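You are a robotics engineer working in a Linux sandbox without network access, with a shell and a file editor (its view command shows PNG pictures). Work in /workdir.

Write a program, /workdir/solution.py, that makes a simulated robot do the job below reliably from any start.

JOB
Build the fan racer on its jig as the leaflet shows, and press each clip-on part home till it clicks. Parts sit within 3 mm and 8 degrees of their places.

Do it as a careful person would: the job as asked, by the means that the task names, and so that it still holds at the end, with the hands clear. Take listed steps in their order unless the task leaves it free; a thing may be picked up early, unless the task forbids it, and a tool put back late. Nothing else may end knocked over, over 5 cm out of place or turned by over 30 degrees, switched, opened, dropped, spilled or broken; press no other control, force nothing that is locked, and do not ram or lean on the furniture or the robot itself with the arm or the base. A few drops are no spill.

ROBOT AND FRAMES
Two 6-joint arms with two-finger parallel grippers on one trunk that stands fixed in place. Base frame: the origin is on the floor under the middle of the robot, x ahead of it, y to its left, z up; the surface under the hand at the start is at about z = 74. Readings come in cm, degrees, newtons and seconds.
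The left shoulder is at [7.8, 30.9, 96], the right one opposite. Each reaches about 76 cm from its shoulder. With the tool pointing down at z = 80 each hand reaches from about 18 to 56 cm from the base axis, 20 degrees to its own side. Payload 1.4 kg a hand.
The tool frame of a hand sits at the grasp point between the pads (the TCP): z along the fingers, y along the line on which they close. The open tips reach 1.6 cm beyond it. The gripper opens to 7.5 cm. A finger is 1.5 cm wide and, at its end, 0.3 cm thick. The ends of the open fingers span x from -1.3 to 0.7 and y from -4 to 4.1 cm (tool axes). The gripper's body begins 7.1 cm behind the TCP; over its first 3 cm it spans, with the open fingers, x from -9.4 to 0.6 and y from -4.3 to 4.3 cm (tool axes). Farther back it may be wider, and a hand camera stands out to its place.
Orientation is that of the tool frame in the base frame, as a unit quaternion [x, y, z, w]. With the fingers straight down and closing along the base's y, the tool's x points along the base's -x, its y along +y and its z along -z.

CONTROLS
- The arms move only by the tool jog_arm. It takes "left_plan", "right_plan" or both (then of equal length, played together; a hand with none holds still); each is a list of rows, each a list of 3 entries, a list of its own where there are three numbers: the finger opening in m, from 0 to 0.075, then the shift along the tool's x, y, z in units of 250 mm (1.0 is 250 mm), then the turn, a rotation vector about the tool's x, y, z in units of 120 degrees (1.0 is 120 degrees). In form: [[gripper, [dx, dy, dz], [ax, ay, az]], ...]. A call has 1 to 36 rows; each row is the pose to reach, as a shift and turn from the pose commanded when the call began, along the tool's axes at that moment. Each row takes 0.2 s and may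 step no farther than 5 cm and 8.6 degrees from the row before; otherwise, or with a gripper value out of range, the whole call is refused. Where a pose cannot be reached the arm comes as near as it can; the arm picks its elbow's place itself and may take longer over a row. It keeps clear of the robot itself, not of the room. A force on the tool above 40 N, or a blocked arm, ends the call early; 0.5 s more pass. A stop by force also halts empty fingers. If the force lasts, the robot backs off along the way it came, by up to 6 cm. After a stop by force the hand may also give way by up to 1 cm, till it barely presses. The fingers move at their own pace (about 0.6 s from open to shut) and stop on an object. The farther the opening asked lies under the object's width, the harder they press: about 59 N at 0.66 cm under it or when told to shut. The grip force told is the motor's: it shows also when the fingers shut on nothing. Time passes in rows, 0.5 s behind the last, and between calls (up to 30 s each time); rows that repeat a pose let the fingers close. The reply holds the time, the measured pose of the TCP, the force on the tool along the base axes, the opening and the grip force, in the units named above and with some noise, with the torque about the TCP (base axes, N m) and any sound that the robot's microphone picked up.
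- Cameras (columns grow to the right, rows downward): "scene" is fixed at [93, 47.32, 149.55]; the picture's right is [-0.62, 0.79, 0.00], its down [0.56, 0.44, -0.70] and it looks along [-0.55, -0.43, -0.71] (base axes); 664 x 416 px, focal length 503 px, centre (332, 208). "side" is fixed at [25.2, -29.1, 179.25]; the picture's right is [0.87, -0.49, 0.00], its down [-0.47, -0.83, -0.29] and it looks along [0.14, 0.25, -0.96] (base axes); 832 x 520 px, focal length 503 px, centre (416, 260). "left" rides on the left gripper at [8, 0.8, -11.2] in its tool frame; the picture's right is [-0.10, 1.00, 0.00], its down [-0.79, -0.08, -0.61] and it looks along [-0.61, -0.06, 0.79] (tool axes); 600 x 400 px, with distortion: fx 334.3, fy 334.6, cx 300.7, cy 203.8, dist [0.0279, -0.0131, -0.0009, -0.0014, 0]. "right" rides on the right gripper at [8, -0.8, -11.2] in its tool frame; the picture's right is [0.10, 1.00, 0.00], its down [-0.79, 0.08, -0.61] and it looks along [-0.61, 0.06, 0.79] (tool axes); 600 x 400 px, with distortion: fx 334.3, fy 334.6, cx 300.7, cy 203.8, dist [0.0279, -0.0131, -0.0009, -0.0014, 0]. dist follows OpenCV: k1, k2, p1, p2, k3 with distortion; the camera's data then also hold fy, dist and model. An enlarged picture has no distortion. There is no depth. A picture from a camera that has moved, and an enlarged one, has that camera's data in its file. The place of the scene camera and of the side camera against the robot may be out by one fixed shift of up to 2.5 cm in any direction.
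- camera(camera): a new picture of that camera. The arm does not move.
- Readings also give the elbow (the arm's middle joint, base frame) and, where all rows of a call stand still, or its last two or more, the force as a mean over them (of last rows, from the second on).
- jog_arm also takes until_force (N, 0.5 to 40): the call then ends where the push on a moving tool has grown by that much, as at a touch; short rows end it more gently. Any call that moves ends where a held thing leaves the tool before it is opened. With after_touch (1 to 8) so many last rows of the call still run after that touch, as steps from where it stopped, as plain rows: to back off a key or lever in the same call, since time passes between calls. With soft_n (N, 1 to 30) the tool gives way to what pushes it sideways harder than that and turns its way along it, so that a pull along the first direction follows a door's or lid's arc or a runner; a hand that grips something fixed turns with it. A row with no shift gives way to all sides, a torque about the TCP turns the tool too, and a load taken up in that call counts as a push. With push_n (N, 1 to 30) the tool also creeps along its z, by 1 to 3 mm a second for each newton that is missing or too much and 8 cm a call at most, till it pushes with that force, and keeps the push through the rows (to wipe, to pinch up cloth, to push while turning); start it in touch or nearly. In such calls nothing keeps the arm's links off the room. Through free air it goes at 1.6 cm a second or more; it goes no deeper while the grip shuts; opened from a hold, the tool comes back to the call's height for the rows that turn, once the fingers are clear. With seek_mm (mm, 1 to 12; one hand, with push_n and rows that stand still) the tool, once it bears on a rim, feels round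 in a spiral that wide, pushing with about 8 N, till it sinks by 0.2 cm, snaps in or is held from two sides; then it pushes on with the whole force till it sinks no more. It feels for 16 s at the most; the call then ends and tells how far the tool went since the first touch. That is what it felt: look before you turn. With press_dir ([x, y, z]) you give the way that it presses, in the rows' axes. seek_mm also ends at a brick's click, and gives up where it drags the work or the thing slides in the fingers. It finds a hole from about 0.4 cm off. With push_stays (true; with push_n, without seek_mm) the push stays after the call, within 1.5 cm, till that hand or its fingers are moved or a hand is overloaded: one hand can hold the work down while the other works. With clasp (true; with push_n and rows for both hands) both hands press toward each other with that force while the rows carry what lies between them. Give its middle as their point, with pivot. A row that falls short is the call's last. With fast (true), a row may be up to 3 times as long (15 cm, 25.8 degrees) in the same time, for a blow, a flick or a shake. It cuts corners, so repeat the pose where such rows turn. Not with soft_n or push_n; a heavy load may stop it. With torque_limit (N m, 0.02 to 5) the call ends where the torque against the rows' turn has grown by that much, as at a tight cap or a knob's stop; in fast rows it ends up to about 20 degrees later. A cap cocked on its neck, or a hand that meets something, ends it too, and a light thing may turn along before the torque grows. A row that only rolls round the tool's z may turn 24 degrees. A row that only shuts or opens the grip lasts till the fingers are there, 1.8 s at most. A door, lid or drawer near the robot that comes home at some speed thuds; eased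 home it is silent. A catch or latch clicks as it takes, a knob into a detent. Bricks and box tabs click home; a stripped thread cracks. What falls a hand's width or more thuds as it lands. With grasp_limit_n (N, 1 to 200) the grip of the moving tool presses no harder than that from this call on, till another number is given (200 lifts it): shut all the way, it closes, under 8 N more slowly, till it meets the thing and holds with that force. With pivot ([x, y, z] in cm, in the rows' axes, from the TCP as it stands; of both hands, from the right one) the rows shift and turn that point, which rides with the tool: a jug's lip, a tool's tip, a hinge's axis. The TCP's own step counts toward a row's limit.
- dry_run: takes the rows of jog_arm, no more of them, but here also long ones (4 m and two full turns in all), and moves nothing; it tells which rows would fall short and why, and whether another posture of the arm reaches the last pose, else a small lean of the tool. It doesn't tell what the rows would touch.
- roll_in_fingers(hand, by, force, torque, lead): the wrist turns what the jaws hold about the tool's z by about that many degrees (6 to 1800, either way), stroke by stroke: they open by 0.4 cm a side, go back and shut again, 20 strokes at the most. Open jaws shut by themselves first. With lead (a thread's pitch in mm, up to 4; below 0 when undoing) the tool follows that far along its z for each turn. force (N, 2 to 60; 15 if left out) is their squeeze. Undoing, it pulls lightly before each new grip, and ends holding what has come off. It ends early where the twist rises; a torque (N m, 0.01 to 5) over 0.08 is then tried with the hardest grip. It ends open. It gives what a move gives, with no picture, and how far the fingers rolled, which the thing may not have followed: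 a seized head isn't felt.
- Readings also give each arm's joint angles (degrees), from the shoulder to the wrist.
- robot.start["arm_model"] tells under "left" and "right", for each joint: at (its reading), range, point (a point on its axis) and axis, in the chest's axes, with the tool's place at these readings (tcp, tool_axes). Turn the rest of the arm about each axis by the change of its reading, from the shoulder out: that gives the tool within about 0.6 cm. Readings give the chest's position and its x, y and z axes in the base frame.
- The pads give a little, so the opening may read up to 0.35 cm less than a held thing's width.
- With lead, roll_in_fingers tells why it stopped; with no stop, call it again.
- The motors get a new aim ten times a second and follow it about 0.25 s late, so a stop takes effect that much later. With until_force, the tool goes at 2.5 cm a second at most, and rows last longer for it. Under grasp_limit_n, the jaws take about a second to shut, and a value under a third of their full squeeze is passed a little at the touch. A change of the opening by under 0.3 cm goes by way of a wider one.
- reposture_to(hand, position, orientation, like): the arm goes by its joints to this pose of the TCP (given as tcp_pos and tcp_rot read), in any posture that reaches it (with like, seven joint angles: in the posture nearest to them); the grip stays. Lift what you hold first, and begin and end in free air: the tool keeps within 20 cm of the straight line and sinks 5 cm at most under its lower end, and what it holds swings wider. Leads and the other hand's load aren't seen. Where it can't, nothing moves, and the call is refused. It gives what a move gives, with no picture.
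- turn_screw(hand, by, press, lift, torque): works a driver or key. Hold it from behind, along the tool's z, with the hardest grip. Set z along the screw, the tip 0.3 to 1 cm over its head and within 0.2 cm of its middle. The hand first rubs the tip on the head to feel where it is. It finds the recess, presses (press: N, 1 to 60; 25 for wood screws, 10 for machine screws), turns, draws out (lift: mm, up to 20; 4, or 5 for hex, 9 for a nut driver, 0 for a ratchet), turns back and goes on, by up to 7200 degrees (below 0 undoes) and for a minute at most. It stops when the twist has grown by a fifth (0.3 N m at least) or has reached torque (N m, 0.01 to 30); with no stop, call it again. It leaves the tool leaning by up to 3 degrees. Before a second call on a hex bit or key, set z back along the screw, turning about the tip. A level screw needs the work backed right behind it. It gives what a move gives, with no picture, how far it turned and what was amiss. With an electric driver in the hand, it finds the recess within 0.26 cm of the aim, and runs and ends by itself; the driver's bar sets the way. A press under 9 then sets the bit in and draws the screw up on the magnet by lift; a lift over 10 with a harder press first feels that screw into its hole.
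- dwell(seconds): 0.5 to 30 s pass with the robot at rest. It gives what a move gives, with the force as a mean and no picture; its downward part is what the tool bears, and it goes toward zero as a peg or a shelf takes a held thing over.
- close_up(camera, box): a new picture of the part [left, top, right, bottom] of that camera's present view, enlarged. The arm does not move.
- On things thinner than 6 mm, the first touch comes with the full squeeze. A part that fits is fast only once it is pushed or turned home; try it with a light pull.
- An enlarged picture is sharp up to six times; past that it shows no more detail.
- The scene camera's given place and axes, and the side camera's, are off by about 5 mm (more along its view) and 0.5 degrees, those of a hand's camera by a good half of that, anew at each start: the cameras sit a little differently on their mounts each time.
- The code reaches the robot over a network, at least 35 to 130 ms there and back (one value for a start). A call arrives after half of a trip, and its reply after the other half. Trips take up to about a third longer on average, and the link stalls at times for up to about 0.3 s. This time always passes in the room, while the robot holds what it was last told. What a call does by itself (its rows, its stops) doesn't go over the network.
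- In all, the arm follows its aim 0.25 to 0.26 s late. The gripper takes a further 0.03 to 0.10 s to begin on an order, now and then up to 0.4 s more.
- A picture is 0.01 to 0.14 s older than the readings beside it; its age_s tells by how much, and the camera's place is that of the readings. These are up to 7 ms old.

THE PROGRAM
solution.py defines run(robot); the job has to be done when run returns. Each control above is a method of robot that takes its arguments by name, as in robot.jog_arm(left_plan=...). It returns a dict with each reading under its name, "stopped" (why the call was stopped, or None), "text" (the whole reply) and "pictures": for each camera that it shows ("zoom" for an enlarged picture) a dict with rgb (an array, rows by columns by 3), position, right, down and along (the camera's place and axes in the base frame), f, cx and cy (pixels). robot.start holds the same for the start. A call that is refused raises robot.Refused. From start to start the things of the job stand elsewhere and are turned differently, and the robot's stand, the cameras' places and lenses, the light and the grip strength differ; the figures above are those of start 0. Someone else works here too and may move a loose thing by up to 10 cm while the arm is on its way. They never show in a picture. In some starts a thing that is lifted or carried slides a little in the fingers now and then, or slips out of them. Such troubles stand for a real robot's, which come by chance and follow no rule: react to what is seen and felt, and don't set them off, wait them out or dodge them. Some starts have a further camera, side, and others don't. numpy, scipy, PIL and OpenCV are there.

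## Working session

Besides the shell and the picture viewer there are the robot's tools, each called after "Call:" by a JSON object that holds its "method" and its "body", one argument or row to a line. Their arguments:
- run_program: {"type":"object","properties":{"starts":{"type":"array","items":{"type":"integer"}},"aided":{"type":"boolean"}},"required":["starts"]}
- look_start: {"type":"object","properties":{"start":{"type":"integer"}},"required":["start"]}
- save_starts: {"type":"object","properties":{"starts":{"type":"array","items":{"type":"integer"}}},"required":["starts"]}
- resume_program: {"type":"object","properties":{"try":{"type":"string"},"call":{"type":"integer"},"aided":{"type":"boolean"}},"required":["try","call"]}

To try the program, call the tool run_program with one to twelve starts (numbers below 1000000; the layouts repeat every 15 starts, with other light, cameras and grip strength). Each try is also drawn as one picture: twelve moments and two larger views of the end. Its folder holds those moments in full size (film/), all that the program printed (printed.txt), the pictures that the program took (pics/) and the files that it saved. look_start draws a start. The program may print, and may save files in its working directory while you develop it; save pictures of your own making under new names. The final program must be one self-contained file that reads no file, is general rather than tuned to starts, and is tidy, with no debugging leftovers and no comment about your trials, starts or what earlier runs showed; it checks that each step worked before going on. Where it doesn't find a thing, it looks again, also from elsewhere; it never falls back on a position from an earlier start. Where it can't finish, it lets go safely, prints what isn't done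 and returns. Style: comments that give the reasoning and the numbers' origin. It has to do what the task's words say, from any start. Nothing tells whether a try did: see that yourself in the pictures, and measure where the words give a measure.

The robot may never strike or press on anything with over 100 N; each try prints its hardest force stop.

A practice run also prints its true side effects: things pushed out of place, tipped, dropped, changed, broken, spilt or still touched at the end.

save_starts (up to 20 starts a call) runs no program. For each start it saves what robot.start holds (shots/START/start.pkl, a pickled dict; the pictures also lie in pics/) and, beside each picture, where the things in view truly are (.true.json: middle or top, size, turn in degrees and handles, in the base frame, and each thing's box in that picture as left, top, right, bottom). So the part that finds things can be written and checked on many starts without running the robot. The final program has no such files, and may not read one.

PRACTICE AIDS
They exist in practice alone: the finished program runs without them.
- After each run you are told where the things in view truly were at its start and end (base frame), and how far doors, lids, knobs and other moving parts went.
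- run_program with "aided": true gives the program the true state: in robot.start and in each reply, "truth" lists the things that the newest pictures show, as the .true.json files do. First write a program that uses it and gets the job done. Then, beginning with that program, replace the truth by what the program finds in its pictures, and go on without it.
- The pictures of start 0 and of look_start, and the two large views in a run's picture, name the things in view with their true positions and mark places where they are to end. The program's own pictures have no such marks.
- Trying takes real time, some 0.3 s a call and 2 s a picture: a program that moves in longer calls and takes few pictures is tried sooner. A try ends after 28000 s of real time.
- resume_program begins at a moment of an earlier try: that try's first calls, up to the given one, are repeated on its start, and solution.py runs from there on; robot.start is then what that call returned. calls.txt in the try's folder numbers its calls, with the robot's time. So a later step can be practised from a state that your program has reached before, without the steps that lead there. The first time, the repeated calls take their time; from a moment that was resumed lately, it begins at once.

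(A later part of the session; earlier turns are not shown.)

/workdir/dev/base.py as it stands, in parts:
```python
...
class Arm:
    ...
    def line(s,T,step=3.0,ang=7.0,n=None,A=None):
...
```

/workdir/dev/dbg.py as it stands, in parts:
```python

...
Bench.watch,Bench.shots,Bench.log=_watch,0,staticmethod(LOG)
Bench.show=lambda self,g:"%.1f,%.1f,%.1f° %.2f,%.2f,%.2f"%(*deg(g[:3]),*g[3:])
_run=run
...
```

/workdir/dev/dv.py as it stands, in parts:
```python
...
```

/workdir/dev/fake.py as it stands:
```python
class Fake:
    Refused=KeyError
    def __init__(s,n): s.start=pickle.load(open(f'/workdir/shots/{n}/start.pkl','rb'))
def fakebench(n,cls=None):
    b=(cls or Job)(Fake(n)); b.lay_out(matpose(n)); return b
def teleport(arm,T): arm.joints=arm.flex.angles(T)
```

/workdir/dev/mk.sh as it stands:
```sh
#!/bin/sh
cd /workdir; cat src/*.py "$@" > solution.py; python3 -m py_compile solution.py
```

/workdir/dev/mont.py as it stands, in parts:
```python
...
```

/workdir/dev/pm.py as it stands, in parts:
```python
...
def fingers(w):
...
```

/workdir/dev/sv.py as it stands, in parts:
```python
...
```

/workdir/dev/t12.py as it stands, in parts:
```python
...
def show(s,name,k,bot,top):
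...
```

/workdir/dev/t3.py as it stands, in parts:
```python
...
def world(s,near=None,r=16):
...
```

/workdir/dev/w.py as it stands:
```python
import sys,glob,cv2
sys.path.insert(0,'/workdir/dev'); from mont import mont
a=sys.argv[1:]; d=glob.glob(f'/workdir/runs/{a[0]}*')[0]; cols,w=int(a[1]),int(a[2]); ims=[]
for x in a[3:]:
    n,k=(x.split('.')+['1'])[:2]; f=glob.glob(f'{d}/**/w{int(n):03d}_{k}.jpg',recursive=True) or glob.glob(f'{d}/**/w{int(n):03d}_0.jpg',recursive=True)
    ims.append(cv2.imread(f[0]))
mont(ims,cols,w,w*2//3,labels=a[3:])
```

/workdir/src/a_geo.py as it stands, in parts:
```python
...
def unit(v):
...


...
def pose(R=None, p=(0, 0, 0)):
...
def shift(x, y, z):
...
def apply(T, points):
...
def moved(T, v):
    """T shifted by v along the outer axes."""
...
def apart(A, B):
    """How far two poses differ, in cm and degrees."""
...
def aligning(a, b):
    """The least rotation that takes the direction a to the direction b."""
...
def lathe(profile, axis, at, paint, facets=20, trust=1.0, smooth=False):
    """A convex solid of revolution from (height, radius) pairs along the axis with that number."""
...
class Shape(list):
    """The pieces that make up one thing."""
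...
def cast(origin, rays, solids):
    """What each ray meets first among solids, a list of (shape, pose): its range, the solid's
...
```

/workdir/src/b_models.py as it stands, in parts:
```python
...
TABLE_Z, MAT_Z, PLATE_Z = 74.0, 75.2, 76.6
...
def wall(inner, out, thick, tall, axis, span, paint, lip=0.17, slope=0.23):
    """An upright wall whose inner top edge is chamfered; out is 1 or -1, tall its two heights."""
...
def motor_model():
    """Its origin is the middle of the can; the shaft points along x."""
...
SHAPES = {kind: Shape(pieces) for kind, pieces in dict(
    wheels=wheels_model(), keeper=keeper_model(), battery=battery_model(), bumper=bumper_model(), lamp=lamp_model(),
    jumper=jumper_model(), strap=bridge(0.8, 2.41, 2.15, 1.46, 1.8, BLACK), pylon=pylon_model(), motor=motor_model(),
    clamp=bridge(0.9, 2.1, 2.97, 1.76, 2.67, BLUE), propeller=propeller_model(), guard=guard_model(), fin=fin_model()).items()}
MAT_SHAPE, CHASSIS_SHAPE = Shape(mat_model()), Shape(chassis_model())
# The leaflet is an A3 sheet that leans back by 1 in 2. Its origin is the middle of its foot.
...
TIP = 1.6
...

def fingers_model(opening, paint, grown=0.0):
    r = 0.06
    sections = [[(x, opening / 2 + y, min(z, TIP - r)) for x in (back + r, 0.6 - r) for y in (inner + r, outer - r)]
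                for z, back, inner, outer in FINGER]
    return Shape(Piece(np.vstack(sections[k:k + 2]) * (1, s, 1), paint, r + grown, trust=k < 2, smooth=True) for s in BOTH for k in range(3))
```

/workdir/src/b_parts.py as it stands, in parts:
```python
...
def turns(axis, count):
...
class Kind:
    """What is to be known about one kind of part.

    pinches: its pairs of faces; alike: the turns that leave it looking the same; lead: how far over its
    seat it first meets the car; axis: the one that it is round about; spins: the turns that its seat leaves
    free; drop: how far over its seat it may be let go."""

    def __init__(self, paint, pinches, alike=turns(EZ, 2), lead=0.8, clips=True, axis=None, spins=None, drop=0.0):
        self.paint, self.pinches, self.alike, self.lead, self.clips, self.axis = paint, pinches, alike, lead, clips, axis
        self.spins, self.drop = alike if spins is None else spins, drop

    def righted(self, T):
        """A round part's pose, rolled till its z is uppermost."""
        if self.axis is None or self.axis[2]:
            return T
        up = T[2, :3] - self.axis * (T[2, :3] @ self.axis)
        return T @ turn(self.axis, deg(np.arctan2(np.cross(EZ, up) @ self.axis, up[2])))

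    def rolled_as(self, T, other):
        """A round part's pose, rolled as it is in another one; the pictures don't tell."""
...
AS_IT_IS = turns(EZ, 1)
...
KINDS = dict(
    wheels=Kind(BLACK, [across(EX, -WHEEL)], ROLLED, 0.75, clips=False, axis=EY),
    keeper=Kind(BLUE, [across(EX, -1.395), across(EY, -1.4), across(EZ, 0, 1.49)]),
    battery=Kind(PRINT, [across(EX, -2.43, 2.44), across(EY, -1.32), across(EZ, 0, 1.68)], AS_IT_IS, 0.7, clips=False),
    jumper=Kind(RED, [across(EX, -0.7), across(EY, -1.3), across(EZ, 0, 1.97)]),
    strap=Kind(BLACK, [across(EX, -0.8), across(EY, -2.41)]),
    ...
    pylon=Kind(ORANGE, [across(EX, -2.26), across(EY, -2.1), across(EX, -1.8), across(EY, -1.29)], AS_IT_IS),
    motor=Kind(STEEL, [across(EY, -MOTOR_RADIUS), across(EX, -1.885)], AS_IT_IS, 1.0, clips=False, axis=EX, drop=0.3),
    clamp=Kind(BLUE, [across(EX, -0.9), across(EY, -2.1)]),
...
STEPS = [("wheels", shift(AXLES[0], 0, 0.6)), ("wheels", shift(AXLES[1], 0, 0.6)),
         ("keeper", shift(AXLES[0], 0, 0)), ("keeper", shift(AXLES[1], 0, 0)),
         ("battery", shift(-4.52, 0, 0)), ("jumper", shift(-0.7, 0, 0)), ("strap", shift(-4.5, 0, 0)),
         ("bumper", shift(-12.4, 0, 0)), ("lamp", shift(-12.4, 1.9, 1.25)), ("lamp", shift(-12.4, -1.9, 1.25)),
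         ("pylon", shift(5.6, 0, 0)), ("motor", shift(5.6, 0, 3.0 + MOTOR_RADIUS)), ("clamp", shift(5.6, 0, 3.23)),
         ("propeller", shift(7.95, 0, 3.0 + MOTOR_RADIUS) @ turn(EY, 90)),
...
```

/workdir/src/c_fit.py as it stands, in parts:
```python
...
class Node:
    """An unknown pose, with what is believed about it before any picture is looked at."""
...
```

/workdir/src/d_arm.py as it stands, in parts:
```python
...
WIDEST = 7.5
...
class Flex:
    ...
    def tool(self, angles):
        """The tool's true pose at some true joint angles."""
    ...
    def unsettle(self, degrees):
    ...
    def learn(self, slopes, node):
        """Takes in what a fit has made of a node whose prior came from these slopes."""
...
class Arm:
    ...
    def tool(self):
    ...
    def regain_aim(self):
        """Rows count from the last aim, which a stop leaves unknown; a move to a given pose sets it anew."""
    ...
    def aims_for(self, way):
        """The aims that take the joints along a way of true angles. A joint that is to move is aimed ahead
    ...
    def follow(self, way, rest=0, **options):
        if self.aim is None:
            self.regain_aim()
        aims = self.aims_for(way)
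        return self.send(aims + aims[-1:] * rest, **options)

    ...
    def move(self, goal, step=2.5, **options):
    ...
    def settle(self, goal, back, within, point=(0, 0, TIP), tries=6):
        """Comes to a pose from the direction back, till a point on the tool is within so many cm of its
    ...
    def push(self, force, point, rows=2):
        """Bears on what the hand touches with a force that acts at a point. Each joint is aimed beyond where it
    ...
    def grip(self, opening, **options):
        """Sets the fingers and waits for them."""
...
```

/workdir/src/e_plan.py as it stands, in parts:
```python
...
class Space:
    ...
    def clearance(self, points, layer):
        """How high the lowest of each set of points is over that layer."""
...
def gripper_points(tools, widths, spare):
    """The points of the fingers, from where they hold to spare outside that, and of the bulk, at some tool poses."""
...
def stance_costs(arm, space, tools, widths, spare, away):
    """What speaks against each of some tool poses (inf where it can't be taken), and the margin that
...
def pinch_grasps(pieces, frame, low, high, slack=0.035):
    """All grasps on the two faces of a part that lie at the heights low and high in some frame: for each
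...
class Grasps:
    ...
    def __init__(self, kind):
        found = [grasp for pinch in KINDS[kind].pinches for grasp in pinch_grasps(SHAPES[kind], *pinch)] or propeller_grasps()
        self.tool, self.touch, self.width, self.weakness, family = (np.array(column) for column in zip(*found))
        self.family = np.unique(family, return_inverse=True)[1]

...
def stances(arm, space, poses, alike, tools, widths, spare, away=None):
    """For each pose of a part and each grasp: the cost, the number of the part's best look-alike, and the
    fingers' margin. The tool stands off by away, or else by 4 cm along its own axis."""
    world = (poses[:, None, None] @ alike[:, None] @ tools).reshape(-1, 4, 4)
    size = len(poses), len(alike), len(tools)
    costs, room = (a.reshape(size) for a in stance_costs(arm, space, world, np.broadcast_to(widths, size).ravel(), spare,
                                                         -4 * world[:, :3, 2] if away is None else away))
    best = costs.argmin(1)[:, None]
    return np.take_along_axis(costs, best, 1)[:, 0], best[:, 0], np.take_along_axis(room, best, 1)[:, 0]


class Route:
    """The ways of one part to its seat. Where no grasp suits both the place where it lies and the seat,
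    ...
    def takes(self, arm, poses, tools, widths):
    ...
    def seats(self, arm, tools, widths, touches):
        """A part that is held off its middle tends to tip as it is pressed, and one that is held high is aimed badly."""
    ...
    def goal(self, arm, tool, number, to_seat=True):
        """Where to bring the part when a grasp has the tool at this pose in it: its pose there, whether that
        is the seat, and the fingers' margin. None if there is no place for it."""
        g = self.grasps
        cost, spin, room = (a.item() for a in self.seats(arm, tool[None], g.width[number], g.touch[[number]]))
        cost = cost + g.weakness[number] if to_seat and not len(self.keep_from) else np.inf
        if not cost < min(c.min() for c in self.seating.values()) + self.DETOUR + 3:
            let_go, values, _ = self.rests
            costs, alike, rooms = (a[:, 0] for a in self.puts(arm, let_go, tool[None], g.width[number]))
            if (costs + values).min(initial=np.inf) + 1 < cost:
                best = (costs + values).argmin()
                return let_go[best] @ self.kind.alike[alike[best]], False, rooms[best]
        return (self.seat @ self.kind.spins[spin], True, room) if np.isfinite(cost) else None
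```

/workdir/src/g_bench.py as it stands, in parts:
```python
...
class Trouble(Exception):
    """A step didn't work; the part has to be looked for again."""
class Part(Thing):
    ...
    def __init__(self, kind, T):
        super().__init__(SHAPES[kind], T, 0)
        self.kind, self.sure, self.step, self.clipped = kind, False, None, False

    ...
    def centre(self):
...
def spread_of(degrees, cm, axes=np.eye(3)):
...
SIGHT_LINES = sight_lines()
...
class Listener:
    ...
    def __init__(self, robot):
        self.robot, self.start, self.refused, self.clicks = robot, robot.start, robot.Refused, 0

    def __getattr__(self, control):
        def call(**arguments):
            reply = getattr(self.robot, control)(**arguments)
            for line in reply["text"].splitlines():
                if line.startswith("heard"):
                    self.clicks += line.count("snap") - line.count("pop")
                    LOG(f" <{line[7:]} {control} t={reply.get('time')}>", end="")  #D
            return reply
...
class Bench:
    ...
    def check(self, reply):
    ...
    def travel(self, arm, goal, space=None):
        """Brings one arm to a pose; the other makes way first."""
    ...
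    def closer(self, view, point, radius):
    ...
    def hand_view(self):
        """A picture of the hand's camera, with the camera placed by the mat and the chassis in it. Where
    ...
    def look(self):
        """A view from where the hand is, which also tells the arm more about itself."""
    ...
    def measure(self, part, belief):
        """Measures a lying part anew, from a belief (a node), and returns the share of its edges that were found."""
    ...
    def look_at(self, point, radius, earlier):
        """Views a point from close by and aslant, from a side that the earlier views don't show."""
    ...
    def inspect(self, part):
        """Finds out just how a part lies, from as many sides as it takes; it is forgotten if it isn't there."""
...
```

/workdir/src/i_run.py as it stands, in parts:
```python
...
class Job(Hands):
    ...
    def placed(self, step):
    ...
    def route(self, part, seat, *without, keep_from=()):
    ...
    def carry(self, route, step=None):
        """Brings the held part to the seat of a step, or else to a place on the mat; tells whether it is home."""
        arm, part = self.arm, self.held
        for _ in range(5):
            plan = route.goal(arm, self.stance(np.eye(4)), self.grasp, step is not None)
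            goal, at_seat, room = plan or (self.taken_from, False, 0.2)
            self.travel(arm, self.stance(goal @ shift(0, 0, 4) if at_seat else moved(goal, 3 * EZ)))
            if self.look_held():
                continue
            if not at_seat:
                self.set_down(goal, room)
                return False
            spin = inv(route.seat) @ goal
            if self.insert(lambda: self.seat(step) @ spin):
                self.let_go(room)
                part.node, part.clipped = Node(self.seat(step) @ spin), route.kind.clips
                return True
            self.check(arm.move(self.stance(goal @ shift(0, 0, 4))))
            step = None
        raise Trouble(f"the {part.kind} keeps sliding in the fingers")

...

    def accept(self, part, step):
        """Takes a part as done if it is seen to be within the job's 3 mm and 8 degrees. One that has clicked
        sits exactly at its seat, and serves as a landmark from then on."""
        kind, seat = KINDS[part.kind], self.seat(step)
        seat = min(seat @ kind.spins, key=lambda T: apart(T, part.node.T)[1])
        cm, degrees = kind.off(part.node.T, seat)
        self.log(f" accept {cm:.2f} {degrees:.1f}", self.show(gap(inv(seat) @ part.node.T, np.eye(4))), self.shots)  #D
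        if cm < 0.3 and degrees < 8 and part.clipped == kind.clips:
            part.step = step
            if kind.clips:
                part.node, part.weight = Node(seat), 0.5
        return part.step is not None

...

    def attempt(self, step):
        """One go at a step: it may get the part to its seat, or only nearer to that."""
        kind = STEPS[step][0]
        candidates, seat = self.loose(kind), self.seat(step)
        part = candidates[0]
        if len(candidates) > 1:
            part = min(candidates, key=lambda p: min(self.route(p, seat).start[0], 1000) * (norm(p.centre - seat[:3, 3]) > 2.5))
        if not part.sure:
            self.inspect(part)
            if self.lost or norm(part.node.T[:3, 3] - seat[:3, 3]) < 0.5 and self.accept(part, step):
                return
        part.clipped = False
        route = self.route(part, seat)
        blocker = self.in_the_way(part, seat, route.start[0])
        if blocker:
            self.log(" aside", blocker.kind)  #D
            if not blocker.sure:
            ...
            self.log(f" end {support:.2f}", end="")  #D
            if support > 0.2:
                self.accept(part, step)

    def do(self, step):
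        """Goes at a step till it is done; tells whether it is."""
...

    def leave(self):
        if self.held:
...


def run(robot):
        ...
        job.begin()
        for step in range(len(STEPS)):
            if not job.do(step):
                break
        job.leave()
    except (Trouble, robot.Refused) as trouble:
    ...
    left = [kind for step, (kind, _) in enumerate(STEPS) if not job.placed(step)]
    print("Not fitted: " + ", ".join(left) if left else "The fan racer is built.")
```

View /workdir/dev/v.png

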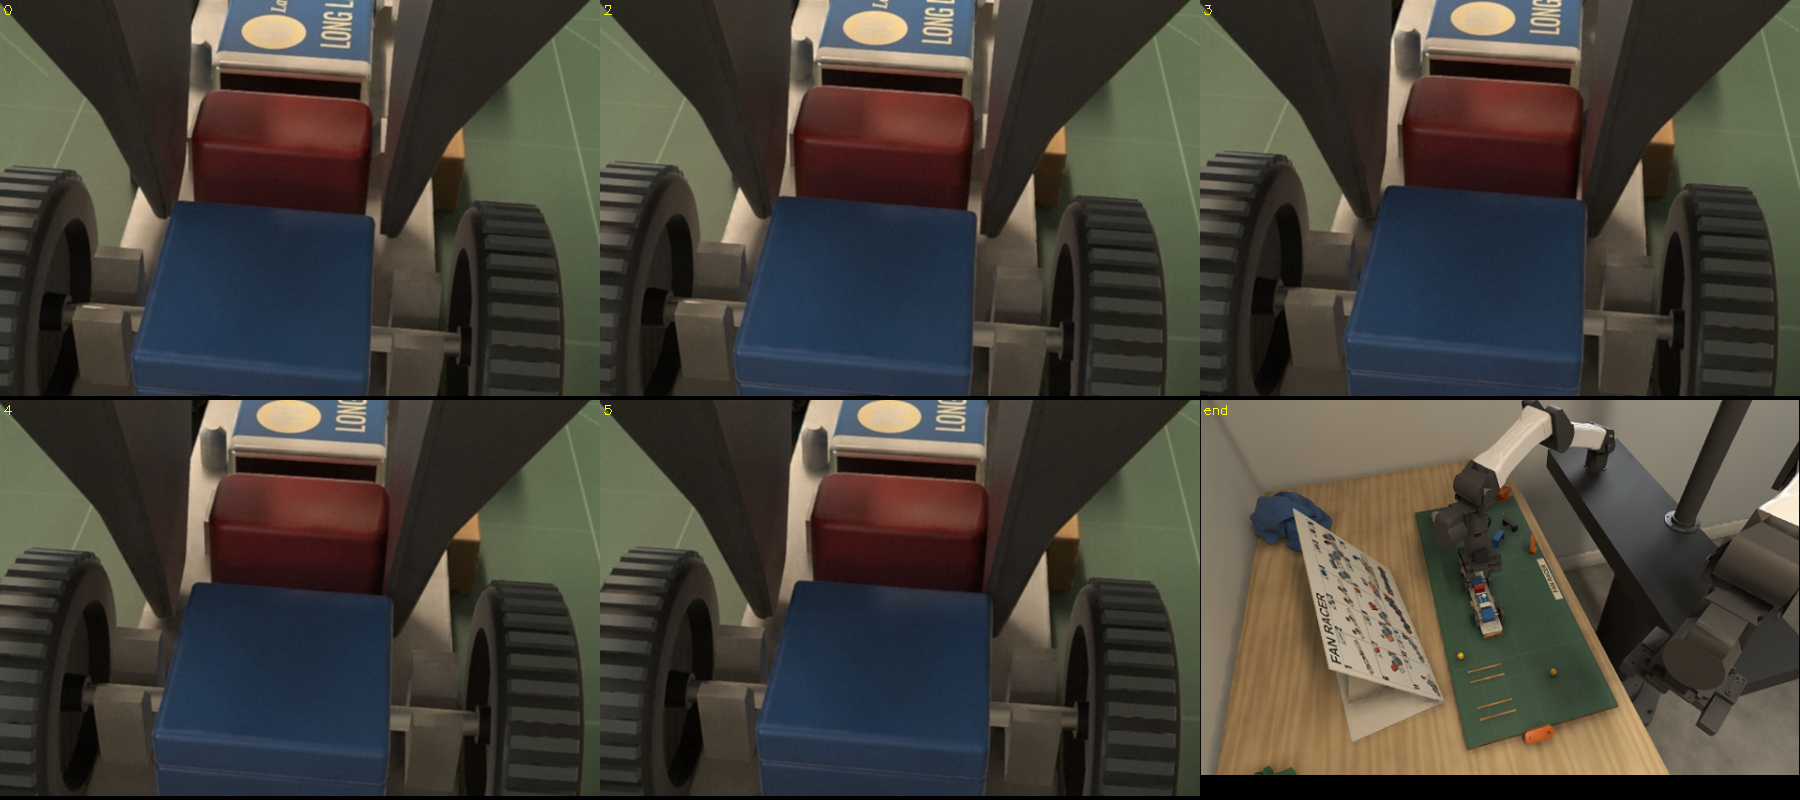

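```bash
cd /workdir && python3 dev/w.py 021_start2 3 600 60.1 61.1 62.1 91.1 92.1 113.1; cat > dev/t40.py <<'E'
exec(open('/workdir/dev/lib.py').read())
g=grasps_of('motor'); k=np.flatnonzero(g.width>3.5); k=k[np.argsort(g.weakness[k])]
for i in k[:400]:
    T=g.tool[i]
    if abs(T[2,2]+0.978)<0.01: print(i,round(g.weakness[i],2),'tip',apply(T,(0,0,TIP)).round(2),'x',T[:3,0].round(2),'z',T[:3,2].round(2))
E
dev/mk.sh dev/dbg.py; head -c 600 dev/lib.py; python3 dev/t40.py | head
```

```text
import os
os.environ['OMP_NUM_THREADS']=os.environ['OPENBLAS_NUM_THREADS']='1'
import sys,pickle,json,glob
sys.path.insert(0,'/workdir/dev')
for f in sorted(glob.glob('/workdir/src/*.py')): exec(compile(open(f).read(),f,'exec'))
from dv import load
from mont import mont
np.set_printoptions(suppress=True,precision=3,linewidth=170)
def meas(r,side): return pose(Rotation.from_quat(r[side+'_tcp_rot']).as_matrix(),r[side+'_tcp_pos'])
def draw(view,fit,scale=1,flip=None,crop=None):
    im=np.clip(view.rgb[...,::-1],0,255).astype(np.uint8)
    if scale!=1: im=cv2.resize(im,None,fx=scale,fy=scale,inte6758 1.61 tip [ 0.    1.56 -1.26] x [ 0.   -0.98 -0.21] z [ 0.    0.21 -0.98]
12377 1.64 tip [ 0.    0.96 -1.56] x [-0.   -0.98  0.21] z [ 0.   -0.21 -0.98]
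6756 1.68 tip [ 0.    1.56 -0.96] x [ 0.   -0.98 -0.21] z [ 0.    0.21 -0.98]
12412 1.69 tip [ 0.   -1.44 -0.66] x [ 0.    0.98 -0.21] z [ 0.   -0.21 -0.98]
12379 1.71 tip [ 0.    0.96 -1.86] x [-0.   -0.98  0.21] z [ 0.   -0.21 -0.98]
6796 1.78 tip [ 0.   -0.84 -2.16] x [-0.    0.98  0.21] z [ 0.    0.21 -0.98]
6754 1.85 tip [ 0.    1.56 -0.66] x [ 0.   -0.98 -0.21] z [ 0.    0.21 -0.98]
6791 1.89 tip [ 0.   -1.14 -1.26] x [-0.    0.98  0.21] z [ 0.    0.21 -0.98]
12418 1.96 tip [ 0.   -1.74 -1.26] x [ 0.    0.98 -0.21] z [ 0.   -0.21 -0.98]
```

View /workdir/dev/v.png

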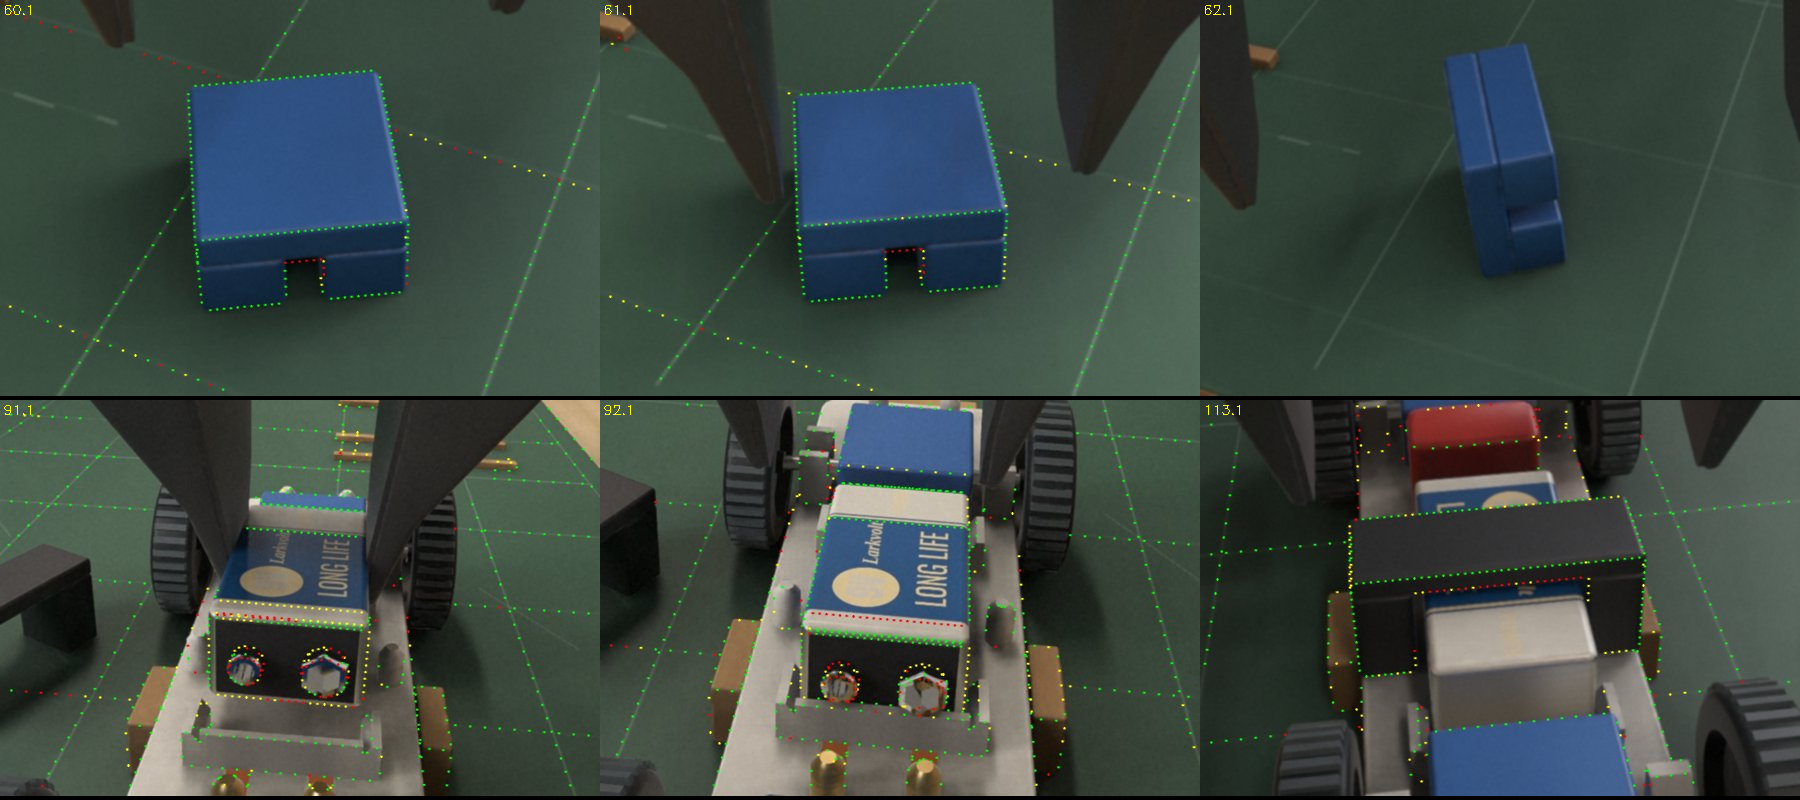

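```bash
cd /workdir
python3 - <<'E'
def sub(p,a,b,n=1):
    s=open(p).read(); assert s.count(a)>=1,(p,a); 
    if n==1: assert s.count(a)==1,(p,a,s.count(a))
    open(p,'w').write(s.replace(a,b))
# arm: take up the dead bands first
sub('src/d_arm.py','''        if self.aim is None:
            self.regain_aim()
        aims = self.aims_for(way)
''','''        """The first row only takes up the dead bands; else the joints would start one after the other, and the tool swerve."""
        if self.aim is None:
            self.regain_aim()
        aims = self.aims_for([self.angles + np.clip(way[0] - self.angles, -0.015, 0.015), *way])
''')
# parts
sub('src/b_parts.py','''    free; drop: how far over its seat it may be let go."""

    def __init__(self, paint, pinches, alike=turns(EZ, 2), lead=0.8, clips=True, axis=None, spins=None, drop=0.0):
        self.paint, self.pinches, self.alike, self.lead, self.clips, self.axis = paint, pinches, alike, lead, clips, axis
        self.spins, self.drop = alike if spins is None else spins, drop
''','''    free; drop: how far over its seat it may be let go; snug: the force along its x that slides it off the
    rim of its bay and against the other wall."""

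    def __init__(self, paint, pinches, alike=turns(EZ, 2), lead=0.8, clips=True, axis=None, spins=None, drop=0.0, snug=0):
        self.paint, self.pinches, self.alike, self.lead, self.clips, self.axis = paint, pinches, alike, lead, clips, axis
        self.spins, self.drop, self.snug = alike if spins is None else spins, drop, snug
''')
sub('src/b_parts.py','AS_IT_IS, 0.7, clips=False),','AS_IT_IS, 0.7, clips=False, snug=-8),')
sub('src/b_parts.py','across(EX, -1.885)], AS_IT_IS, 1.0, clips=False, axis=EX, drop=0.3),','across(EX, -2.48, 1.885)], AS_IT_IS, 1.0, clips=False, axis=EX, drop=0.3, snug=3),')
sub('src/b_models.py','''MAT_SHAPE, CHASSIS_SHAPE =''','''# To the fingers, the motor's two tabs are one broad stub.
FELT_SHAPES = dict(SHAPES, motor=Shape(motor_model() + [lathe([(-2.48, 1.1), (-1.885, 1.1)], 0, (0, 0, 0), BRASS)]))
MAT_SHAPE, CHASSIS_SHAPE =''')
sub('src/b_models.py','''

def fingers_model(''','''BACK = unit([-0.35, 0, -1])     # along the middle of the fingers' wedge: drawn back this way, both edges gain room


def fingers_model(''')
sub('src/e_plan.py','pinch_grasps(SHAPES[kind], *pinch)','pinch_grasps(FELT_SHAPES[kind], *pinch)')
sub('src/e_plan.py','-4 * world[:, :3, 2] if away is None','4 * world[:, :3, :3] @ BACK if away is None')
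sub('src/e_plan.py','or else by 4 cm along its own axis.','or else 4 cm back.')
sub('src/g_bench.py','''        self.robot, self.start, self.refused, self.clicks = robot, robot.start, robot.Refused, 0
''','''        self.robot, self.start, self.refused = robot, robot.start, robot.Refused
        self.snaps = self.clicks = 0
''')
sub('src/g_bench.py','''                    self.clicks += line''','''                    self.snaps += line.count("snap")
                    self.clicks += line''')
sub('src/g_bench.py','''        self.kind, self.sure, self.step, self.clipped = kind, False, None, False''','''        self.kind, self.sure, self.step, self.clipped = kind, False, None, False''')
E
cat > src/h_job.py <<'E'

# ---------------------------------------------------------------------------------------------
# The hands' work on one part: taking it, carrying it, and setting it down or in.
# ---------------------------------------------------------------------------------------------
GIVE = 0.027        # cm that the readings run ahead of the tool for each newton that it bears


def pressing(seat):
    """The way to press on a seat. The chassis lies loose in its jig, so a level push leans downward too."""
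    return -seat[:3, 2] - 0.3 * (1 - seat[2, 2]) * EZ


class Hands(Bench):
    @property
    def clips_due(self):
        return sum(part.step is not None and KINDS[part.kind].clips for part in self.parts)

    def lying(self, part, cm, degrees):
        """The belief that a part lies about where it was seen; if that is flat, it has the height of what is under it."""
        T = part.node.T
        lowest = apply(T, part.shape.hull)[:, 2].min()
        level = min((MAT_Z, TABLE_Z), key=lambda z: abs(z - lowest))
        side = np.abs(T[2, :3]).argmax()
        if abs(T[2, side]) < 0.9985 or abs(lowest - level) > 0.25:
            return Node(T, spread=spread_of(degrees, cm))
        T = pose(aligning(T[:3, side] * np.sign(T[2, side]), EZ) @ T[:3, :3], T[:3, 3])
        T[2, 3] += level - apply(T, part.shape.hull)[:, 2].min()
        return Node(T, spread=spread_of((0.4, 0.4, degrees), (cm, cm, 0.025)))

    def opening_round(self, part, tool, width, least):
        """An opening that puts the fingers about half way between a part and whatever is beside it."""
        spares = np.arange(0.1, 2.05, 0.1)
        clear = self.space(part).clearance(gripper_points(np.array([tool] * len(spares)), width + 2 * spares, 0)[0], 1)
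        room = spares[np.logical_and.accumulate(clear > min(clear[0], 0) - 0.05)].max()
        return min(width + 2 * max(0.55 * room + 0.05, least), WIDEST)

    def take(self, part, route):
        """Grips a part as the route has it, measuring it twice on the way there and once more in the fingers."""
        cost, arm, self.grasp = route.start
        tool, width, kind = route.grasps.tool[self.grasp], route.grasps.width[self.grasp], route.kind
        _, alike, room = (a.item() for a in route.takes(arm, part.node.T[None], tool[None], width))
        planned, tool = part.node.T, kind.alike[alike] @ tool
        stance = lambda back: kind.rolled_as(part.node.T, planned) @ tool @ shift(*back * BACK)
        arm.opening = self.opening_round(part, stance(0), width, route.TAKING_SPARE)
        self.log(f" take {arm.side} cost {cost:.1f} w {width:.2f}/{arm.opening:.1f} room {room} weak {route.grasps.weakness[self.grasp]:.1f} tilt {deg(np.arccos(-(planned @ tool)[2, 2])):.0f}", end="")  #D
        self.travel(arm, stance(6.5))
        part.sure = False
        for back, cm, degrees in ((2.5, 0.25, 4), (0, 0.12, 2)):
            support = self.measure(part, self.lying(part, cm, degrees))
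            cm, degrees = kind.off(part.node.T, planned)
            self.log(f" [{support:.2f} {cm:.2f} {degrees:.0f}]", end="")  #D
            if support < 0.17 or cm > 0.7 or degrees > 12:
                raise Trouble(f"the {part.kind} doesn't lie as it did")
            self.check(arm.move(stance(back), 2.5 if back else 1.0))
        off = arm.settle(stance(0), stance(0)[:3, :3] @ BACK, 0.12)
        self.check(arm.grip(width - 0.8))       # this far under its width gives the full squeeze
        self.log(f" off {off:.2f} width {arm.width}", end="")  #D
        if abs(arm.width - width + 0.12) > 0.4:
            raise Trouble(f"the fingers didn't shut on the {part.kind} as they should")
        arm.flex.unsettle(0.1)
        support = self.measure(part, Node(part.node.T, spread=spread_of(2.5, (0.12, 0.12, 0.05))))
        # From here on the part's frame is that of the look-alike which was gripped.
        part.node = Node(kind.rolled_as(part.node.T, planned) @ kind.alike[alike])
        self.held, self.width = part, arm.width
        self.hold = self.first_hold = inv(arm.tool @ arm.eye) @ part.node.T
        self.log(f" sup {support:.2f} in hand", self.show(gap(route.grasps.tool[self.grasp], inv(arm.eye @ self.hold))), self.shots)  #D

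    def stance(self, goal):
        """The tool's pose that puts the held part at a goal."""
        return goal @ inv(self.arm.eye @ self.hold)

    def felt(self, goal):
        """Where the arm's readings put the held part, in the frame of a goal."""
        return (inv(goal) @ self.arm.tool @ self.arm.eye @ self.hold)[:3, 3]

    def look_held(self):
        """Finds the hand's place and the part's in the hand. Returns whether the part has slid in the fingers.

        One camera tells distance poorly, so along its line of sight the part is believed to be as it was gripped,
        when the ground told its height. If it slides, it does so downward, and turns about the line between the pads."""
        arm, part, view = self.arm, self.held, self.hand_view()
        views, start, fits = [view, self.closer(view, part.centre, part.shape.radius + 1.0)], view.eye.T, []
        sight, down, across = unit(self.first_hold[:3, 3]), start[2, :3], arm.eye[1, :3]
        steady = spread_of(1.0, (0.07, 0.07, 0.03), aligning(EZ, sight))
        sliding = spread_of(2.0, 0.12) + spread_of(0, (0, 0, 0.5), aligning(EZ, down)) + spread_of((0, 0, 12), 0, aligning(EZ, across))
        part.weight = 1.0
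        for spread, reaches in ((steady, (0.3, 0.15, 0.08, 0.06)), (sliding, (1.0, 0.6, 0.3, 0.15, 0.08, 0.06))):
            view.eye.T, part.node = start, Node(start @ self.hold, 100, 100)
            fit = Fit(views, self.things, reaches, Tie(view.eye, part.node, self.first_hold, spread))
            hold = KINDS[part.kind].rolled_as(inv(view.eye.T) @ part.node.T, self.first_hold)
            fits.append((fit.support(part)[0], hold, view.eye.T, view.eye.spread, fit))
            cm, degrees = apart(hold, self.first_hold)
            if fits[0][0] > 0.4 and cm < 0.13 and degrees < 2.5:
                break
        slid = (cm > 0.2 or degrees > 3) and fits[-1][0] > fits[0][0] + 0.03
        support, self.hold, view.eye.T, view.eye.spread, fit = fits[-1 if slid else 0]
        part.node, part.weight = Node(view.eye.T @ self.hold), 0
        self.watch(fit, views)  #D
        arm.flex.learn(view.slopes, view.eye)
        self.log(f" h{support:.2f}", end="")  #D
        if slid:
            self.log(f" SLID {fits[0][0]:.2f}", self.show(gap(inv(arm.eye @ self.hold), inv(arm.eye @ self.first_hold))), self.shots)  #D
            self.first_hold = self.hold
        if support < 0.12:
            raise Trouble(f"the {part.kind} isn't in the fingers as it was")
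        return slid

    def let_go(self):
        """Opens the fingers as far as there is room, and draws them back."""
        arm, part, tool = self.arm, self.held, self.arm.tool
        opening = self.opening_round(part, tool, arm.width + 0.12, Route.PUTTING_SPARE)
        part.node, part.sure, self.held = Node(tool @ arm.eye @ self.hold), False, None
        arm.grip(opening)
        self.log(f" open +{(opening - self.width) / 2:.2f} jump %.2f,%.2f,%.2f" % tuple((inv(tool) @ arm.tool)[:3, 3]), end="")  #D
        self.check(arm.move(tool @ shift(*4.5 * BACK), 1.0))

    def set_down(self, goal):
        part = self.held
        self.check(self.arm.move(self.stance(moved(goal, -0.1 * EZ)), 1.0))
        self.let_go()
        part.node = Node(goal)
        support = self.measure(part, self.lying(part, 0.2, 4))
        cm, degrees = KINDS[part.kind].off(part.node.T, goal)
        self.log(f" set down at {apply(inv(self.mat), goal[:3, 3]).round()} tilt {deg(np.arccos(min(goal[2, 2], 1))):.0f} sup {support:.2f}", self.show(gap(part.node.T, goal)), self.shots)  #D
        part.sure = support > 0.33 and cm < 0.4 and degrees < 6 and goal[2, 2] > 0.999

    def line_up(self, goal):
        """Brings the held part to a pose (a function, since what it is to meet is measured anew at each look),
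        till it is seen within a millimetre of it."""
        arm = self.arm
        self.check(arm.move(self.stance(goal() @ shift(0, 0, 0.3))))
        self.look_held()
        for _ in range(4):
            self.check(arm.move(self.stance(goal())))
            arm.settle(self.stance(goal()), goal()[:3, 2], 0.06, (arm.eye @ self.hold)[:3, 3])
            self.look_held()
            self.log(" (%.2f,%.2f)" % tuple(self.felt(goal())[:2]), end="")  #D
            if norm(self.felt(goal())[:2]) < 0.09:
                return

    def press(self, goal, snaps):
        """Bears on the held part ever harder, till it clicks or is home; or till it shows that it stands on
        something, or slides away. One that has snapped in is never pulled at, even if some clip has popped."""
        arm, kind, force = self.arm, KINDS[self.held.kind], 0
        for harder in (3, 6, 10, 15, 20, None):
            height = self.felt(goal)[2] + GIVE * force
            self.log(f" F{force}:%.2f,%.2f,{height:.2f}" % tuple(self.felt(goal)[:2]), end="")  #D
            home = self.robot.clicks > self.clips_due if kind.clips else height < 0.2 + kind.drop
            stuck = force >= 6 and height > (kind.lead - 0.3 if kind.clips else 0)
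            if home or stuck or height < -0.4 or harder is None or arm.reply["stopped"]:
                break
            force = harder
            arm.push(force * pressing(goal), apply(goal, (0, 0, 0.4)))
        if home and kind.snug:
            force = 4
            arm.push(force * pressing(goal) + kind.snug * goal[:3, 0], apply(goal, (0, 0, 0.4)))
            self.log(" snug %.2f,%.2f,%.2f" % tuple(self.felt(goal)), end="")  #D
        if force or arm.reply["stopped"]:
            arm.push(np.zeros(3), goal[:3, 3])
            arm.flex.unsettle(0.1)
        return home or kind.clips and self.robot.snaps > snaps and height < kind.lead - 0.25

    def insert(self, goal):
        """Feels the held part into its seat. A peg finds its hole from about 1.5 mm off; after each miss the
        next try aims at the place that is then the likeliest."""
        arm, lead = self.arm, KINDS[self.held.kind].lead
        spots = np.mgrid[-10:11, -10:11].reshape(2, -1).T * 0.05
        catch = lambda aim, blur: 1 / (1 + np.exp((norm(spots - aim, axis=-1) - 0.15) / blur))
        odds, aim = (1 + (norm(spots, axis=1) / 0.28) ** 2) ** -3.0, np.zeros(2)
        for _ in range(7):
            self.log(f"  in {aim}", end="")  #D
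            snaps = self.robot.snaps
            self.line_up(lambda: goal() @ shift(*aim, lead + 0.25))
            arm.move(self.stance(goal() @ shift(*aim, -0.1)), 0.5)
            tried = self.felt(goal())[:2]
            home = self.press(goal(), snaps)
            self.log(" HOME" if home else " miss", self.shots)  #D
            if home:
                return True
            odds *= (1 - 0.7 * catch(aim, 0.03)) * (1 - 0.6 * catch(tried, 0.03))
            aim = spots[(catch(spots[:, None], 0.05) @ odds).argmax()]
            self.check(arm.move(self.stance(goal() @ shift(*self.felt(goal())[:2], lead + 0.6)), 0.7))
        return False

    def prod(self, part):
        """Presses a part that sits in its seat home with the shut fingertips: on its top, or on what lies over it."""
        seat, space = part.node.T, self.space()
        back, start = seat[:3, 2], apply(seat, (0.6 * (part.kind == "fin"), 0, 10))     # the fin's blade leans back
        point = start - back * cast(start, -back[None], [(t.shape, t.node.T) for t in self.things])[0][0]
        tools = SIGHT_LINES.copy()
        corners = np.array([(x, y, TIP) for x in (-0.58, 0.6) for y in (-0.3, 0.3)]) @ tools[:, :3, :3].swapaxes(1, 2)
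        foremost = np.exp(-corners @ back / 0.06)[..., None]
        tools[:, :3, 3] = point + 0.4 * back - (foremost * corners).sum(1) / foremost.sum(1)
        costs = {arm: stance_costs(arm, space, tools, np.zeros(len(tools)), 0, 3 * back)[0] for arm in self.arms}
        arm = min(costs, key=lambda a: costs[a].min() + (a is not self.arm))
        self.log(f" prod {part.kind} {arm.side} {costs[arm].min():.1f}", end="")  #D
        if not np.isfinite(costs[arm].min()):
            return
        tool, arm.opening = tools[costs[arm].argmin()], 0.0
        self.travel(arm, moved(tool, 3 * back), space)
        for stand_off in (0.4, 0):
            self.look()
            self.check(arm.move(moved(tool, stand_off * back)))
        arm.settle(tool, back, 0.1)
        arm.move(moved(tool, -0.5 * back), 0.5)
        for force in (4, 8, 13):
            self.log(" %.2f,%.2f,%.2f" % tuple((arm.tool[:3, 3] - tool[:3, 3]) @ seat[:3, :3]), end="")  #D
            if self.robot.clicks >= self.clips_due or arm.reply["stopped"] or apart(arm.tool, tool)[0] > 1.1:       # else it has slid off
                break
            arm.push(force * pressing(seat), point)
        arm.push(np.zeros(3), point)
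        self.check(arm.move(moved(arm.tool, 3 * back), 1.0))
        self.log("", self.shots)  #D

    def recover(self):
        """Gets the hand clear after a step has gone wrong. A part that has left the fingers lies about under them."""
        arm, part = self.arm, self.held
        if part and arm.width < self.width - min(0.3, self.width / 2):
            self.held, part.sure = None, False
            part.node = Node(arm.tool @ arm.eye @ self.hold)
            part.node = Node(moved(part.node.T, (MAT_Z + 1 - part.centre[2]) * EZ))
        if self.held:
            arm.move(moved(arm.tool, 2 * EZ))
        else:
            if arm.width > arm.opening + 0.2:       # the fingers press on something
                arm.grip(arm.width + 1.2)
            arm.move(arm.tool @ shift(*4 * BACK * (arm.tool[2, 3] < MAT_Z + 10)), 1.0)
E
python3 - <<'E'
def sub(p,a,b):
    s=open(p).read(); assert s.count(a)==1,(p,a,s.count(a))
    open(p,'w').write(s.replace(a,b))
p='/workdir/src/i_run.py'
sub(p,"goal, at_seat, room = plan or (self.taken_from, False, 0.2)","goal, at_seat = plan or (self.taken_from, False)")
sub(p,"self.set_down(goal, room)","self.set_down(goal)")
sub(p,"self.let_go(room)","self.let_go()")
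s=open(p).read()
a=s.index("    def accept("); b=s.index("    def attempt(")
s=s[:a]+'''    def gauge(self, part, seat):
        """Measures a part that lies in its bay from three sides, as one view doesn't tell a tilt of two degrees."""
        views, part.node = [], Node(seat)
        for _ in range(3):
            view = self.look_at(part.centre, part.shape.radius, views)
            views.append(self.closer(view, part.centre, part.shape.radius + 0.8))
            views[-1].eye = Node(view.eye.T, 0.05, 0.1)
        part.node, part.weight = Node(seat, spread=spread_of((1, 3, 3), (0.2, 0.12, 0.15), seat[:3, :3])), 1.0
        fit = Fit(views, self.things, (0.5, 0.25, 0.12, 0.06))
        self.watch(fit, views)  #D
        self.log(f" gauge {fit.support(part)[0]:.2f}", self.show(gap(inv(seat) @ part.node.T, np.eye(4))), self.shots)  #D
        part.node, part.weight = Node(part.node.T), 0
        return fit.support(part)[0]

    def accept(self, part, step):
        """Takes a part as done if it is seen in its seat. Pegs and cradles leave it no way to be a little off;
        in a bay, one end may rest on the rim. One that has clicked serves as a landmark from then on."""
        kind, seat = KINDS[part.kind], self.seat(step)
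        seat = min(seat @ kind.spins, key=lambda T: apart(T, part.node.T)[1])
        cm, degrees = kind.off(part.node.T, seat)
        self.log(f" accept {cm:.2f} {degrees:.1f}", self.show(gap(inv(seat) @ part.node.T, np.eye(4))), self.shots)  #D
        fine = cm < 0.55 and degrees < 10 or part.clipped and self.robot.clicks > self.clips_due
        if fine and kind.snug:
            seen = self.gauge(part, seat) > 0.2
            heights = apply(inv(seat) @ part.node.T, (2 * EX, -2 * EX))[:, 2]
            fine = seen and heights.max() < 0.16 and np.ptp(heights) < 0.13
        if fine:
            part.step = step
            part.node, part.weight = Node(seat if kind.clips else part.node.T), 0.5 * kind.clips
        return fine

    def mend(self, point):
        """Sees to it that as many clips hold as there are parts with one. The ear doesn't tell which one
        has popped, so those nearest to where the hand has worked are pressed first."""
        clipping = [part for part in self.parts if part.step is not None and KINDS[part.kind].clips]
        clipping.sort(key=lambda part: norm(part.node.T[:3, 3] - point))
        for part in clipping[:3] * 2 + clipping[3:]:
            if self.robot.clicks < self.clips_due:
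                self.prod(part)
        for part in clipping:       # one may have come off its pegs
            if self.robot.clicks < self.clips_due:
                step, part.step, part.weight, part.clipped = part.step, None, 0, False
                self.inspect(part)
                self.accept(part, step)

'''+s[b:]
s=s.replace('''            if self.lost or norm(part.node.T[:3, 3] - seat[:3, 3]) < 0.5 and self.accept(part, step):
''','''            if self.lost or norm(part.node.T[:3, 3] - seat[:3, 3]) < 0.55 and self.accept(part, step):
''')
s=s.replace('''            if support > 0.2:
                self.accept''','''            if support > 0.2 or self.robot.clicks > self.clips_due:
                self.accept''')
a=s.index("    def do("); b=s.index("    def leave(")
s=s[:a]+'''    def work(self):
        """Goes at the first step that isn't done, again and again; ten goes at one step are the most."""
        goes, step = [0] * len(STEPS), 0
        while goes[step] < 10:
            try:
                if self.held:
                    self.carry(self.last_route)
                self.mend(self.seat(step)[:3, 3])
                left = [k for k in range(len(STEPS)) if not self.placed(k)]
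                if not left and self.robot.clicks >= self.clips_due:
                    return
                step = min(left, default=step)
                if not goes[step]: self.log(f"STEP {step} {STEPS[step][0]} t={self.arm.reply['time']:.0f} cpu={time.process_time():.0f}")  #D
                if left:
                    self.attempt(step)
            except (Trouble, self.robot.refused) as trouble:
                self.log(" TROUBLE", trouble, self.shots)  #D
                self.recover()
            goes[step] += 1

'''+s[b:]
s=s.replace('''        for step in range(len(STEPS)):
            if not job.do(step):
                break
''','''        job.work()
''')
s=s.replace('''        kind = STEPS[step][0]
        candidates, seat''','''        kind = STEPS[step][0]
        if kind == "propeller":     # the clamp may have shifted the motor; the looks with the propeller in hand refine this
            motor = next(part for part in self.parts if part.kind == "motor")
            if not motor.node.free:
                self.gauge(motor, self.seat(motor.step))
                motor.node, motor.weight = Node(motor.node.T, spread=spread_of(0.5, 0.04)), 1.0
        candidates, seat''')
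s=s.replace('''    print("Not fitted''','''    if job.robot.clicks < job.clips_due:
        print("A clip has popped and couldn't be pressed home again.")
    print("Not fitted''')
open(p,'w').write(s)
p='/workdir/src/e_plan.py'
sub(p,'''its pose there, whether that
        is the seat, and the fingers' margin. None if''','''its pose there, and whether
        that is the seat. None if''')
sub(p,"alike[alike[best]], False, rooms[best]","alike[alike[best]], False")
sub(p,"costs, alike, rooms = (a[:, 0]","costs, alike, _ = (a[:, 0]")
sub(p,"cost, spin, room = (a.item() for a in self.seats(","cost, spin, _ = (a.item() for a in self.seats(")
sub(p,"spins[spin], True, room)","spins[spin], True)")
E
cd /workdir; dev/mk.sh dev/dbg.py; cat dev/t37.py | head -50; python3 dev/t40.py | head -8
```

```text
exec(open('dev/lib.py').read()); exec(open('dev/fake.py').read())
W={**pickle.load(open('dev/founda.pkl','rb')),**pickle.load(open('dev/foundb.pkl','rb'))}
D=pickle.load(open('dev/riva.pkl','rb'))+pickle.load(open('dev/rivb.pkl','rb')); exec(open('dev/sv.py').read())
for s in map(int,sys.argv[1:]):
    b=fakebench(s); M=b.mat; t0=time.time(); out=[]
    b.leaflet=M@W[s][0] if s in W else M@shift(21,0,-1.2); g=b.ground()
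    for t in truths(s):
        k=kindof(t['name']); T=tpose(t,M)
        if t['tilt'] and k not in('motor','propeller') and s in W:
            T=min((M@X for kk,X in W[s][1] if kk==k),key=lambda X:norm(X[:3,3]-T[:3,3])); d=data(s)
            for ss,kk,R,_ in D:
                if ss==s and kk==k:
                    r=max(R,key=lambda r:r['A']-.15*r['N']); X=inv(d['D'])@r['T']
                    if norm(X[:3,3]-T[:3,3])<4: T=X
            if (s,k)==(10,'strap'): T=shift(*t['centre'])@turn(EZ,3)@turn(EY,90)@shift(0,0,-1.07)
        elif t['tilt'] and k not in('motor','propeller'): T=moved(T,-g.clearance(apply(T,SHAPES[k].hull),0)*EZ)
        b.parts.append(Part(k,KINDS[k].righted(T)))
    for step,(k,_) in enumerate(STEPS):
        o=''; t1=time.time()
        for hop in range(5):
            seat=b.seat(step); c=[p for p in b.parts if p.kind==k and p.step is None]
            part=min(c,key=lambda p:b.route(p,seat).start[0]) if len(c)>1 else c[0]; route=b.route(part,seat); mine=part
            bl=b.in_the_way(part,seat,route.start[0])
            if bl: o+='(%.0f %s aside)'%(route.start[0],bl.kind); route=b.route(bl,b.car@next(T for kk,T in STEPS if kk==bl.kind),keep_from=[part.centre,seat[:3,3]]); part=bl
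            cost,arm,n=route.start; o+='%s%.0f'%(arm.side[0],cost)
            if not np.isfinite(cost): o+='!!(take %.0f seat %.0f)'%tuple(min(c.min() for c in x.values()) for x in(route.taking,route.seating)); break
            goal,fin,room=route.goal(arm,route.grasps.tool[n],n); o+='/%d'%(room*10) if room<.25 else ''
            if fin: break
            o+='>' if goal[2,2]>.999 else '>t%.0f>'%deg(np.arccos(goal[2,2]))
            down=resting(part.shape,-goal[2,:3]) if goal[2,2]<.999 else -EZ; T=pose(aligning(goal[:3,:3]@down,-EZ)@goal[:3,:3],goal[:3,3]); T[2,3]+=MAT_Z-apply(T,part.shape.hull)[:,2].min(); part.node=Node(T)
        mine.node,mine.step=Node(seat),step; out.append(k[:4]+':'+o+('[%.0fs]'%(time.time()-t1) if time.time()-t1>6 else ''))
    print(s,'x%.0f'%b.car[0,3],'%.0fs'%(time.time()-t0),*out,flush=True)
6814 2.25 tip [-0.3  -0.84 -1.96] x [-0.    0.98  0.21] z [ 0.    0.21 -0.98]
11169 2.3 tip [-0.3  -1.44 -0.76] x [ 0.    0.98 -0.21] z [ 0.   -0.21 -0.98]
6769 2.3 tip [-0.3   1.36 -0.56] x [ 0.   -0.98 -0.21] z [ 0.    0.21 -0.98]
11131 2.34 tip [-0.3   0.96 -1.36] x [-0.   -0.98  0.21] z [ 0.   -0.21 -0.98]
6776 2.39 tip [-0.3   1.56 -1.36] x [ 0.   -0.98 -0.21] z [ 0.    0.21 -0.98]
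6807 2.45 tip [-0.3  -1.04 -0.96] x [-0.    0.98  0.21] z [ 0.    0.21 -0.98]
11133 2.46 tip [-0.3   0.96 -1.56] x [-0.   -0.98  0.21] z [ 0.   -0.21 -0.98]
11178 2.46 tip [-0.3  -1.64 -1.76] x [ 0.    0.98 -0.21] z [ 0.   -0.21 -0.98]
```

```bash
cd /workdir && sed -i 's/goal,fin,room=route.goal(arm,route.grasps.tool\[n\],n); o+=.*$/goal,fin=route.goal(arm,route.grasps.tool[n],n)/' dev/t37.py && python3 dev/t37.py 11 2
```

```text
11 x60 42s whee:l7 whee:l11 keep:r12 keep:l16>r5 batt:l23>r17 jump:r9 stra:r8 bump:l9 lamp:l11 lamp:r11 pylo:r6 moto:r7 clam:r8 prop:(inf guard aside)r11>r9 fin:r12>r7 guar:r6
2 x50 10s whee:l6 whee:l6 keep:l7 keep:l5 batt:l5 jump:r5 stra:l4 bump:l6 lamp:l7 lamp:l7 pylo:l10>r4 moto:r6 clam:r3 prop:(inf guard aside)r11>r8 fin:r7 guar:r6
```

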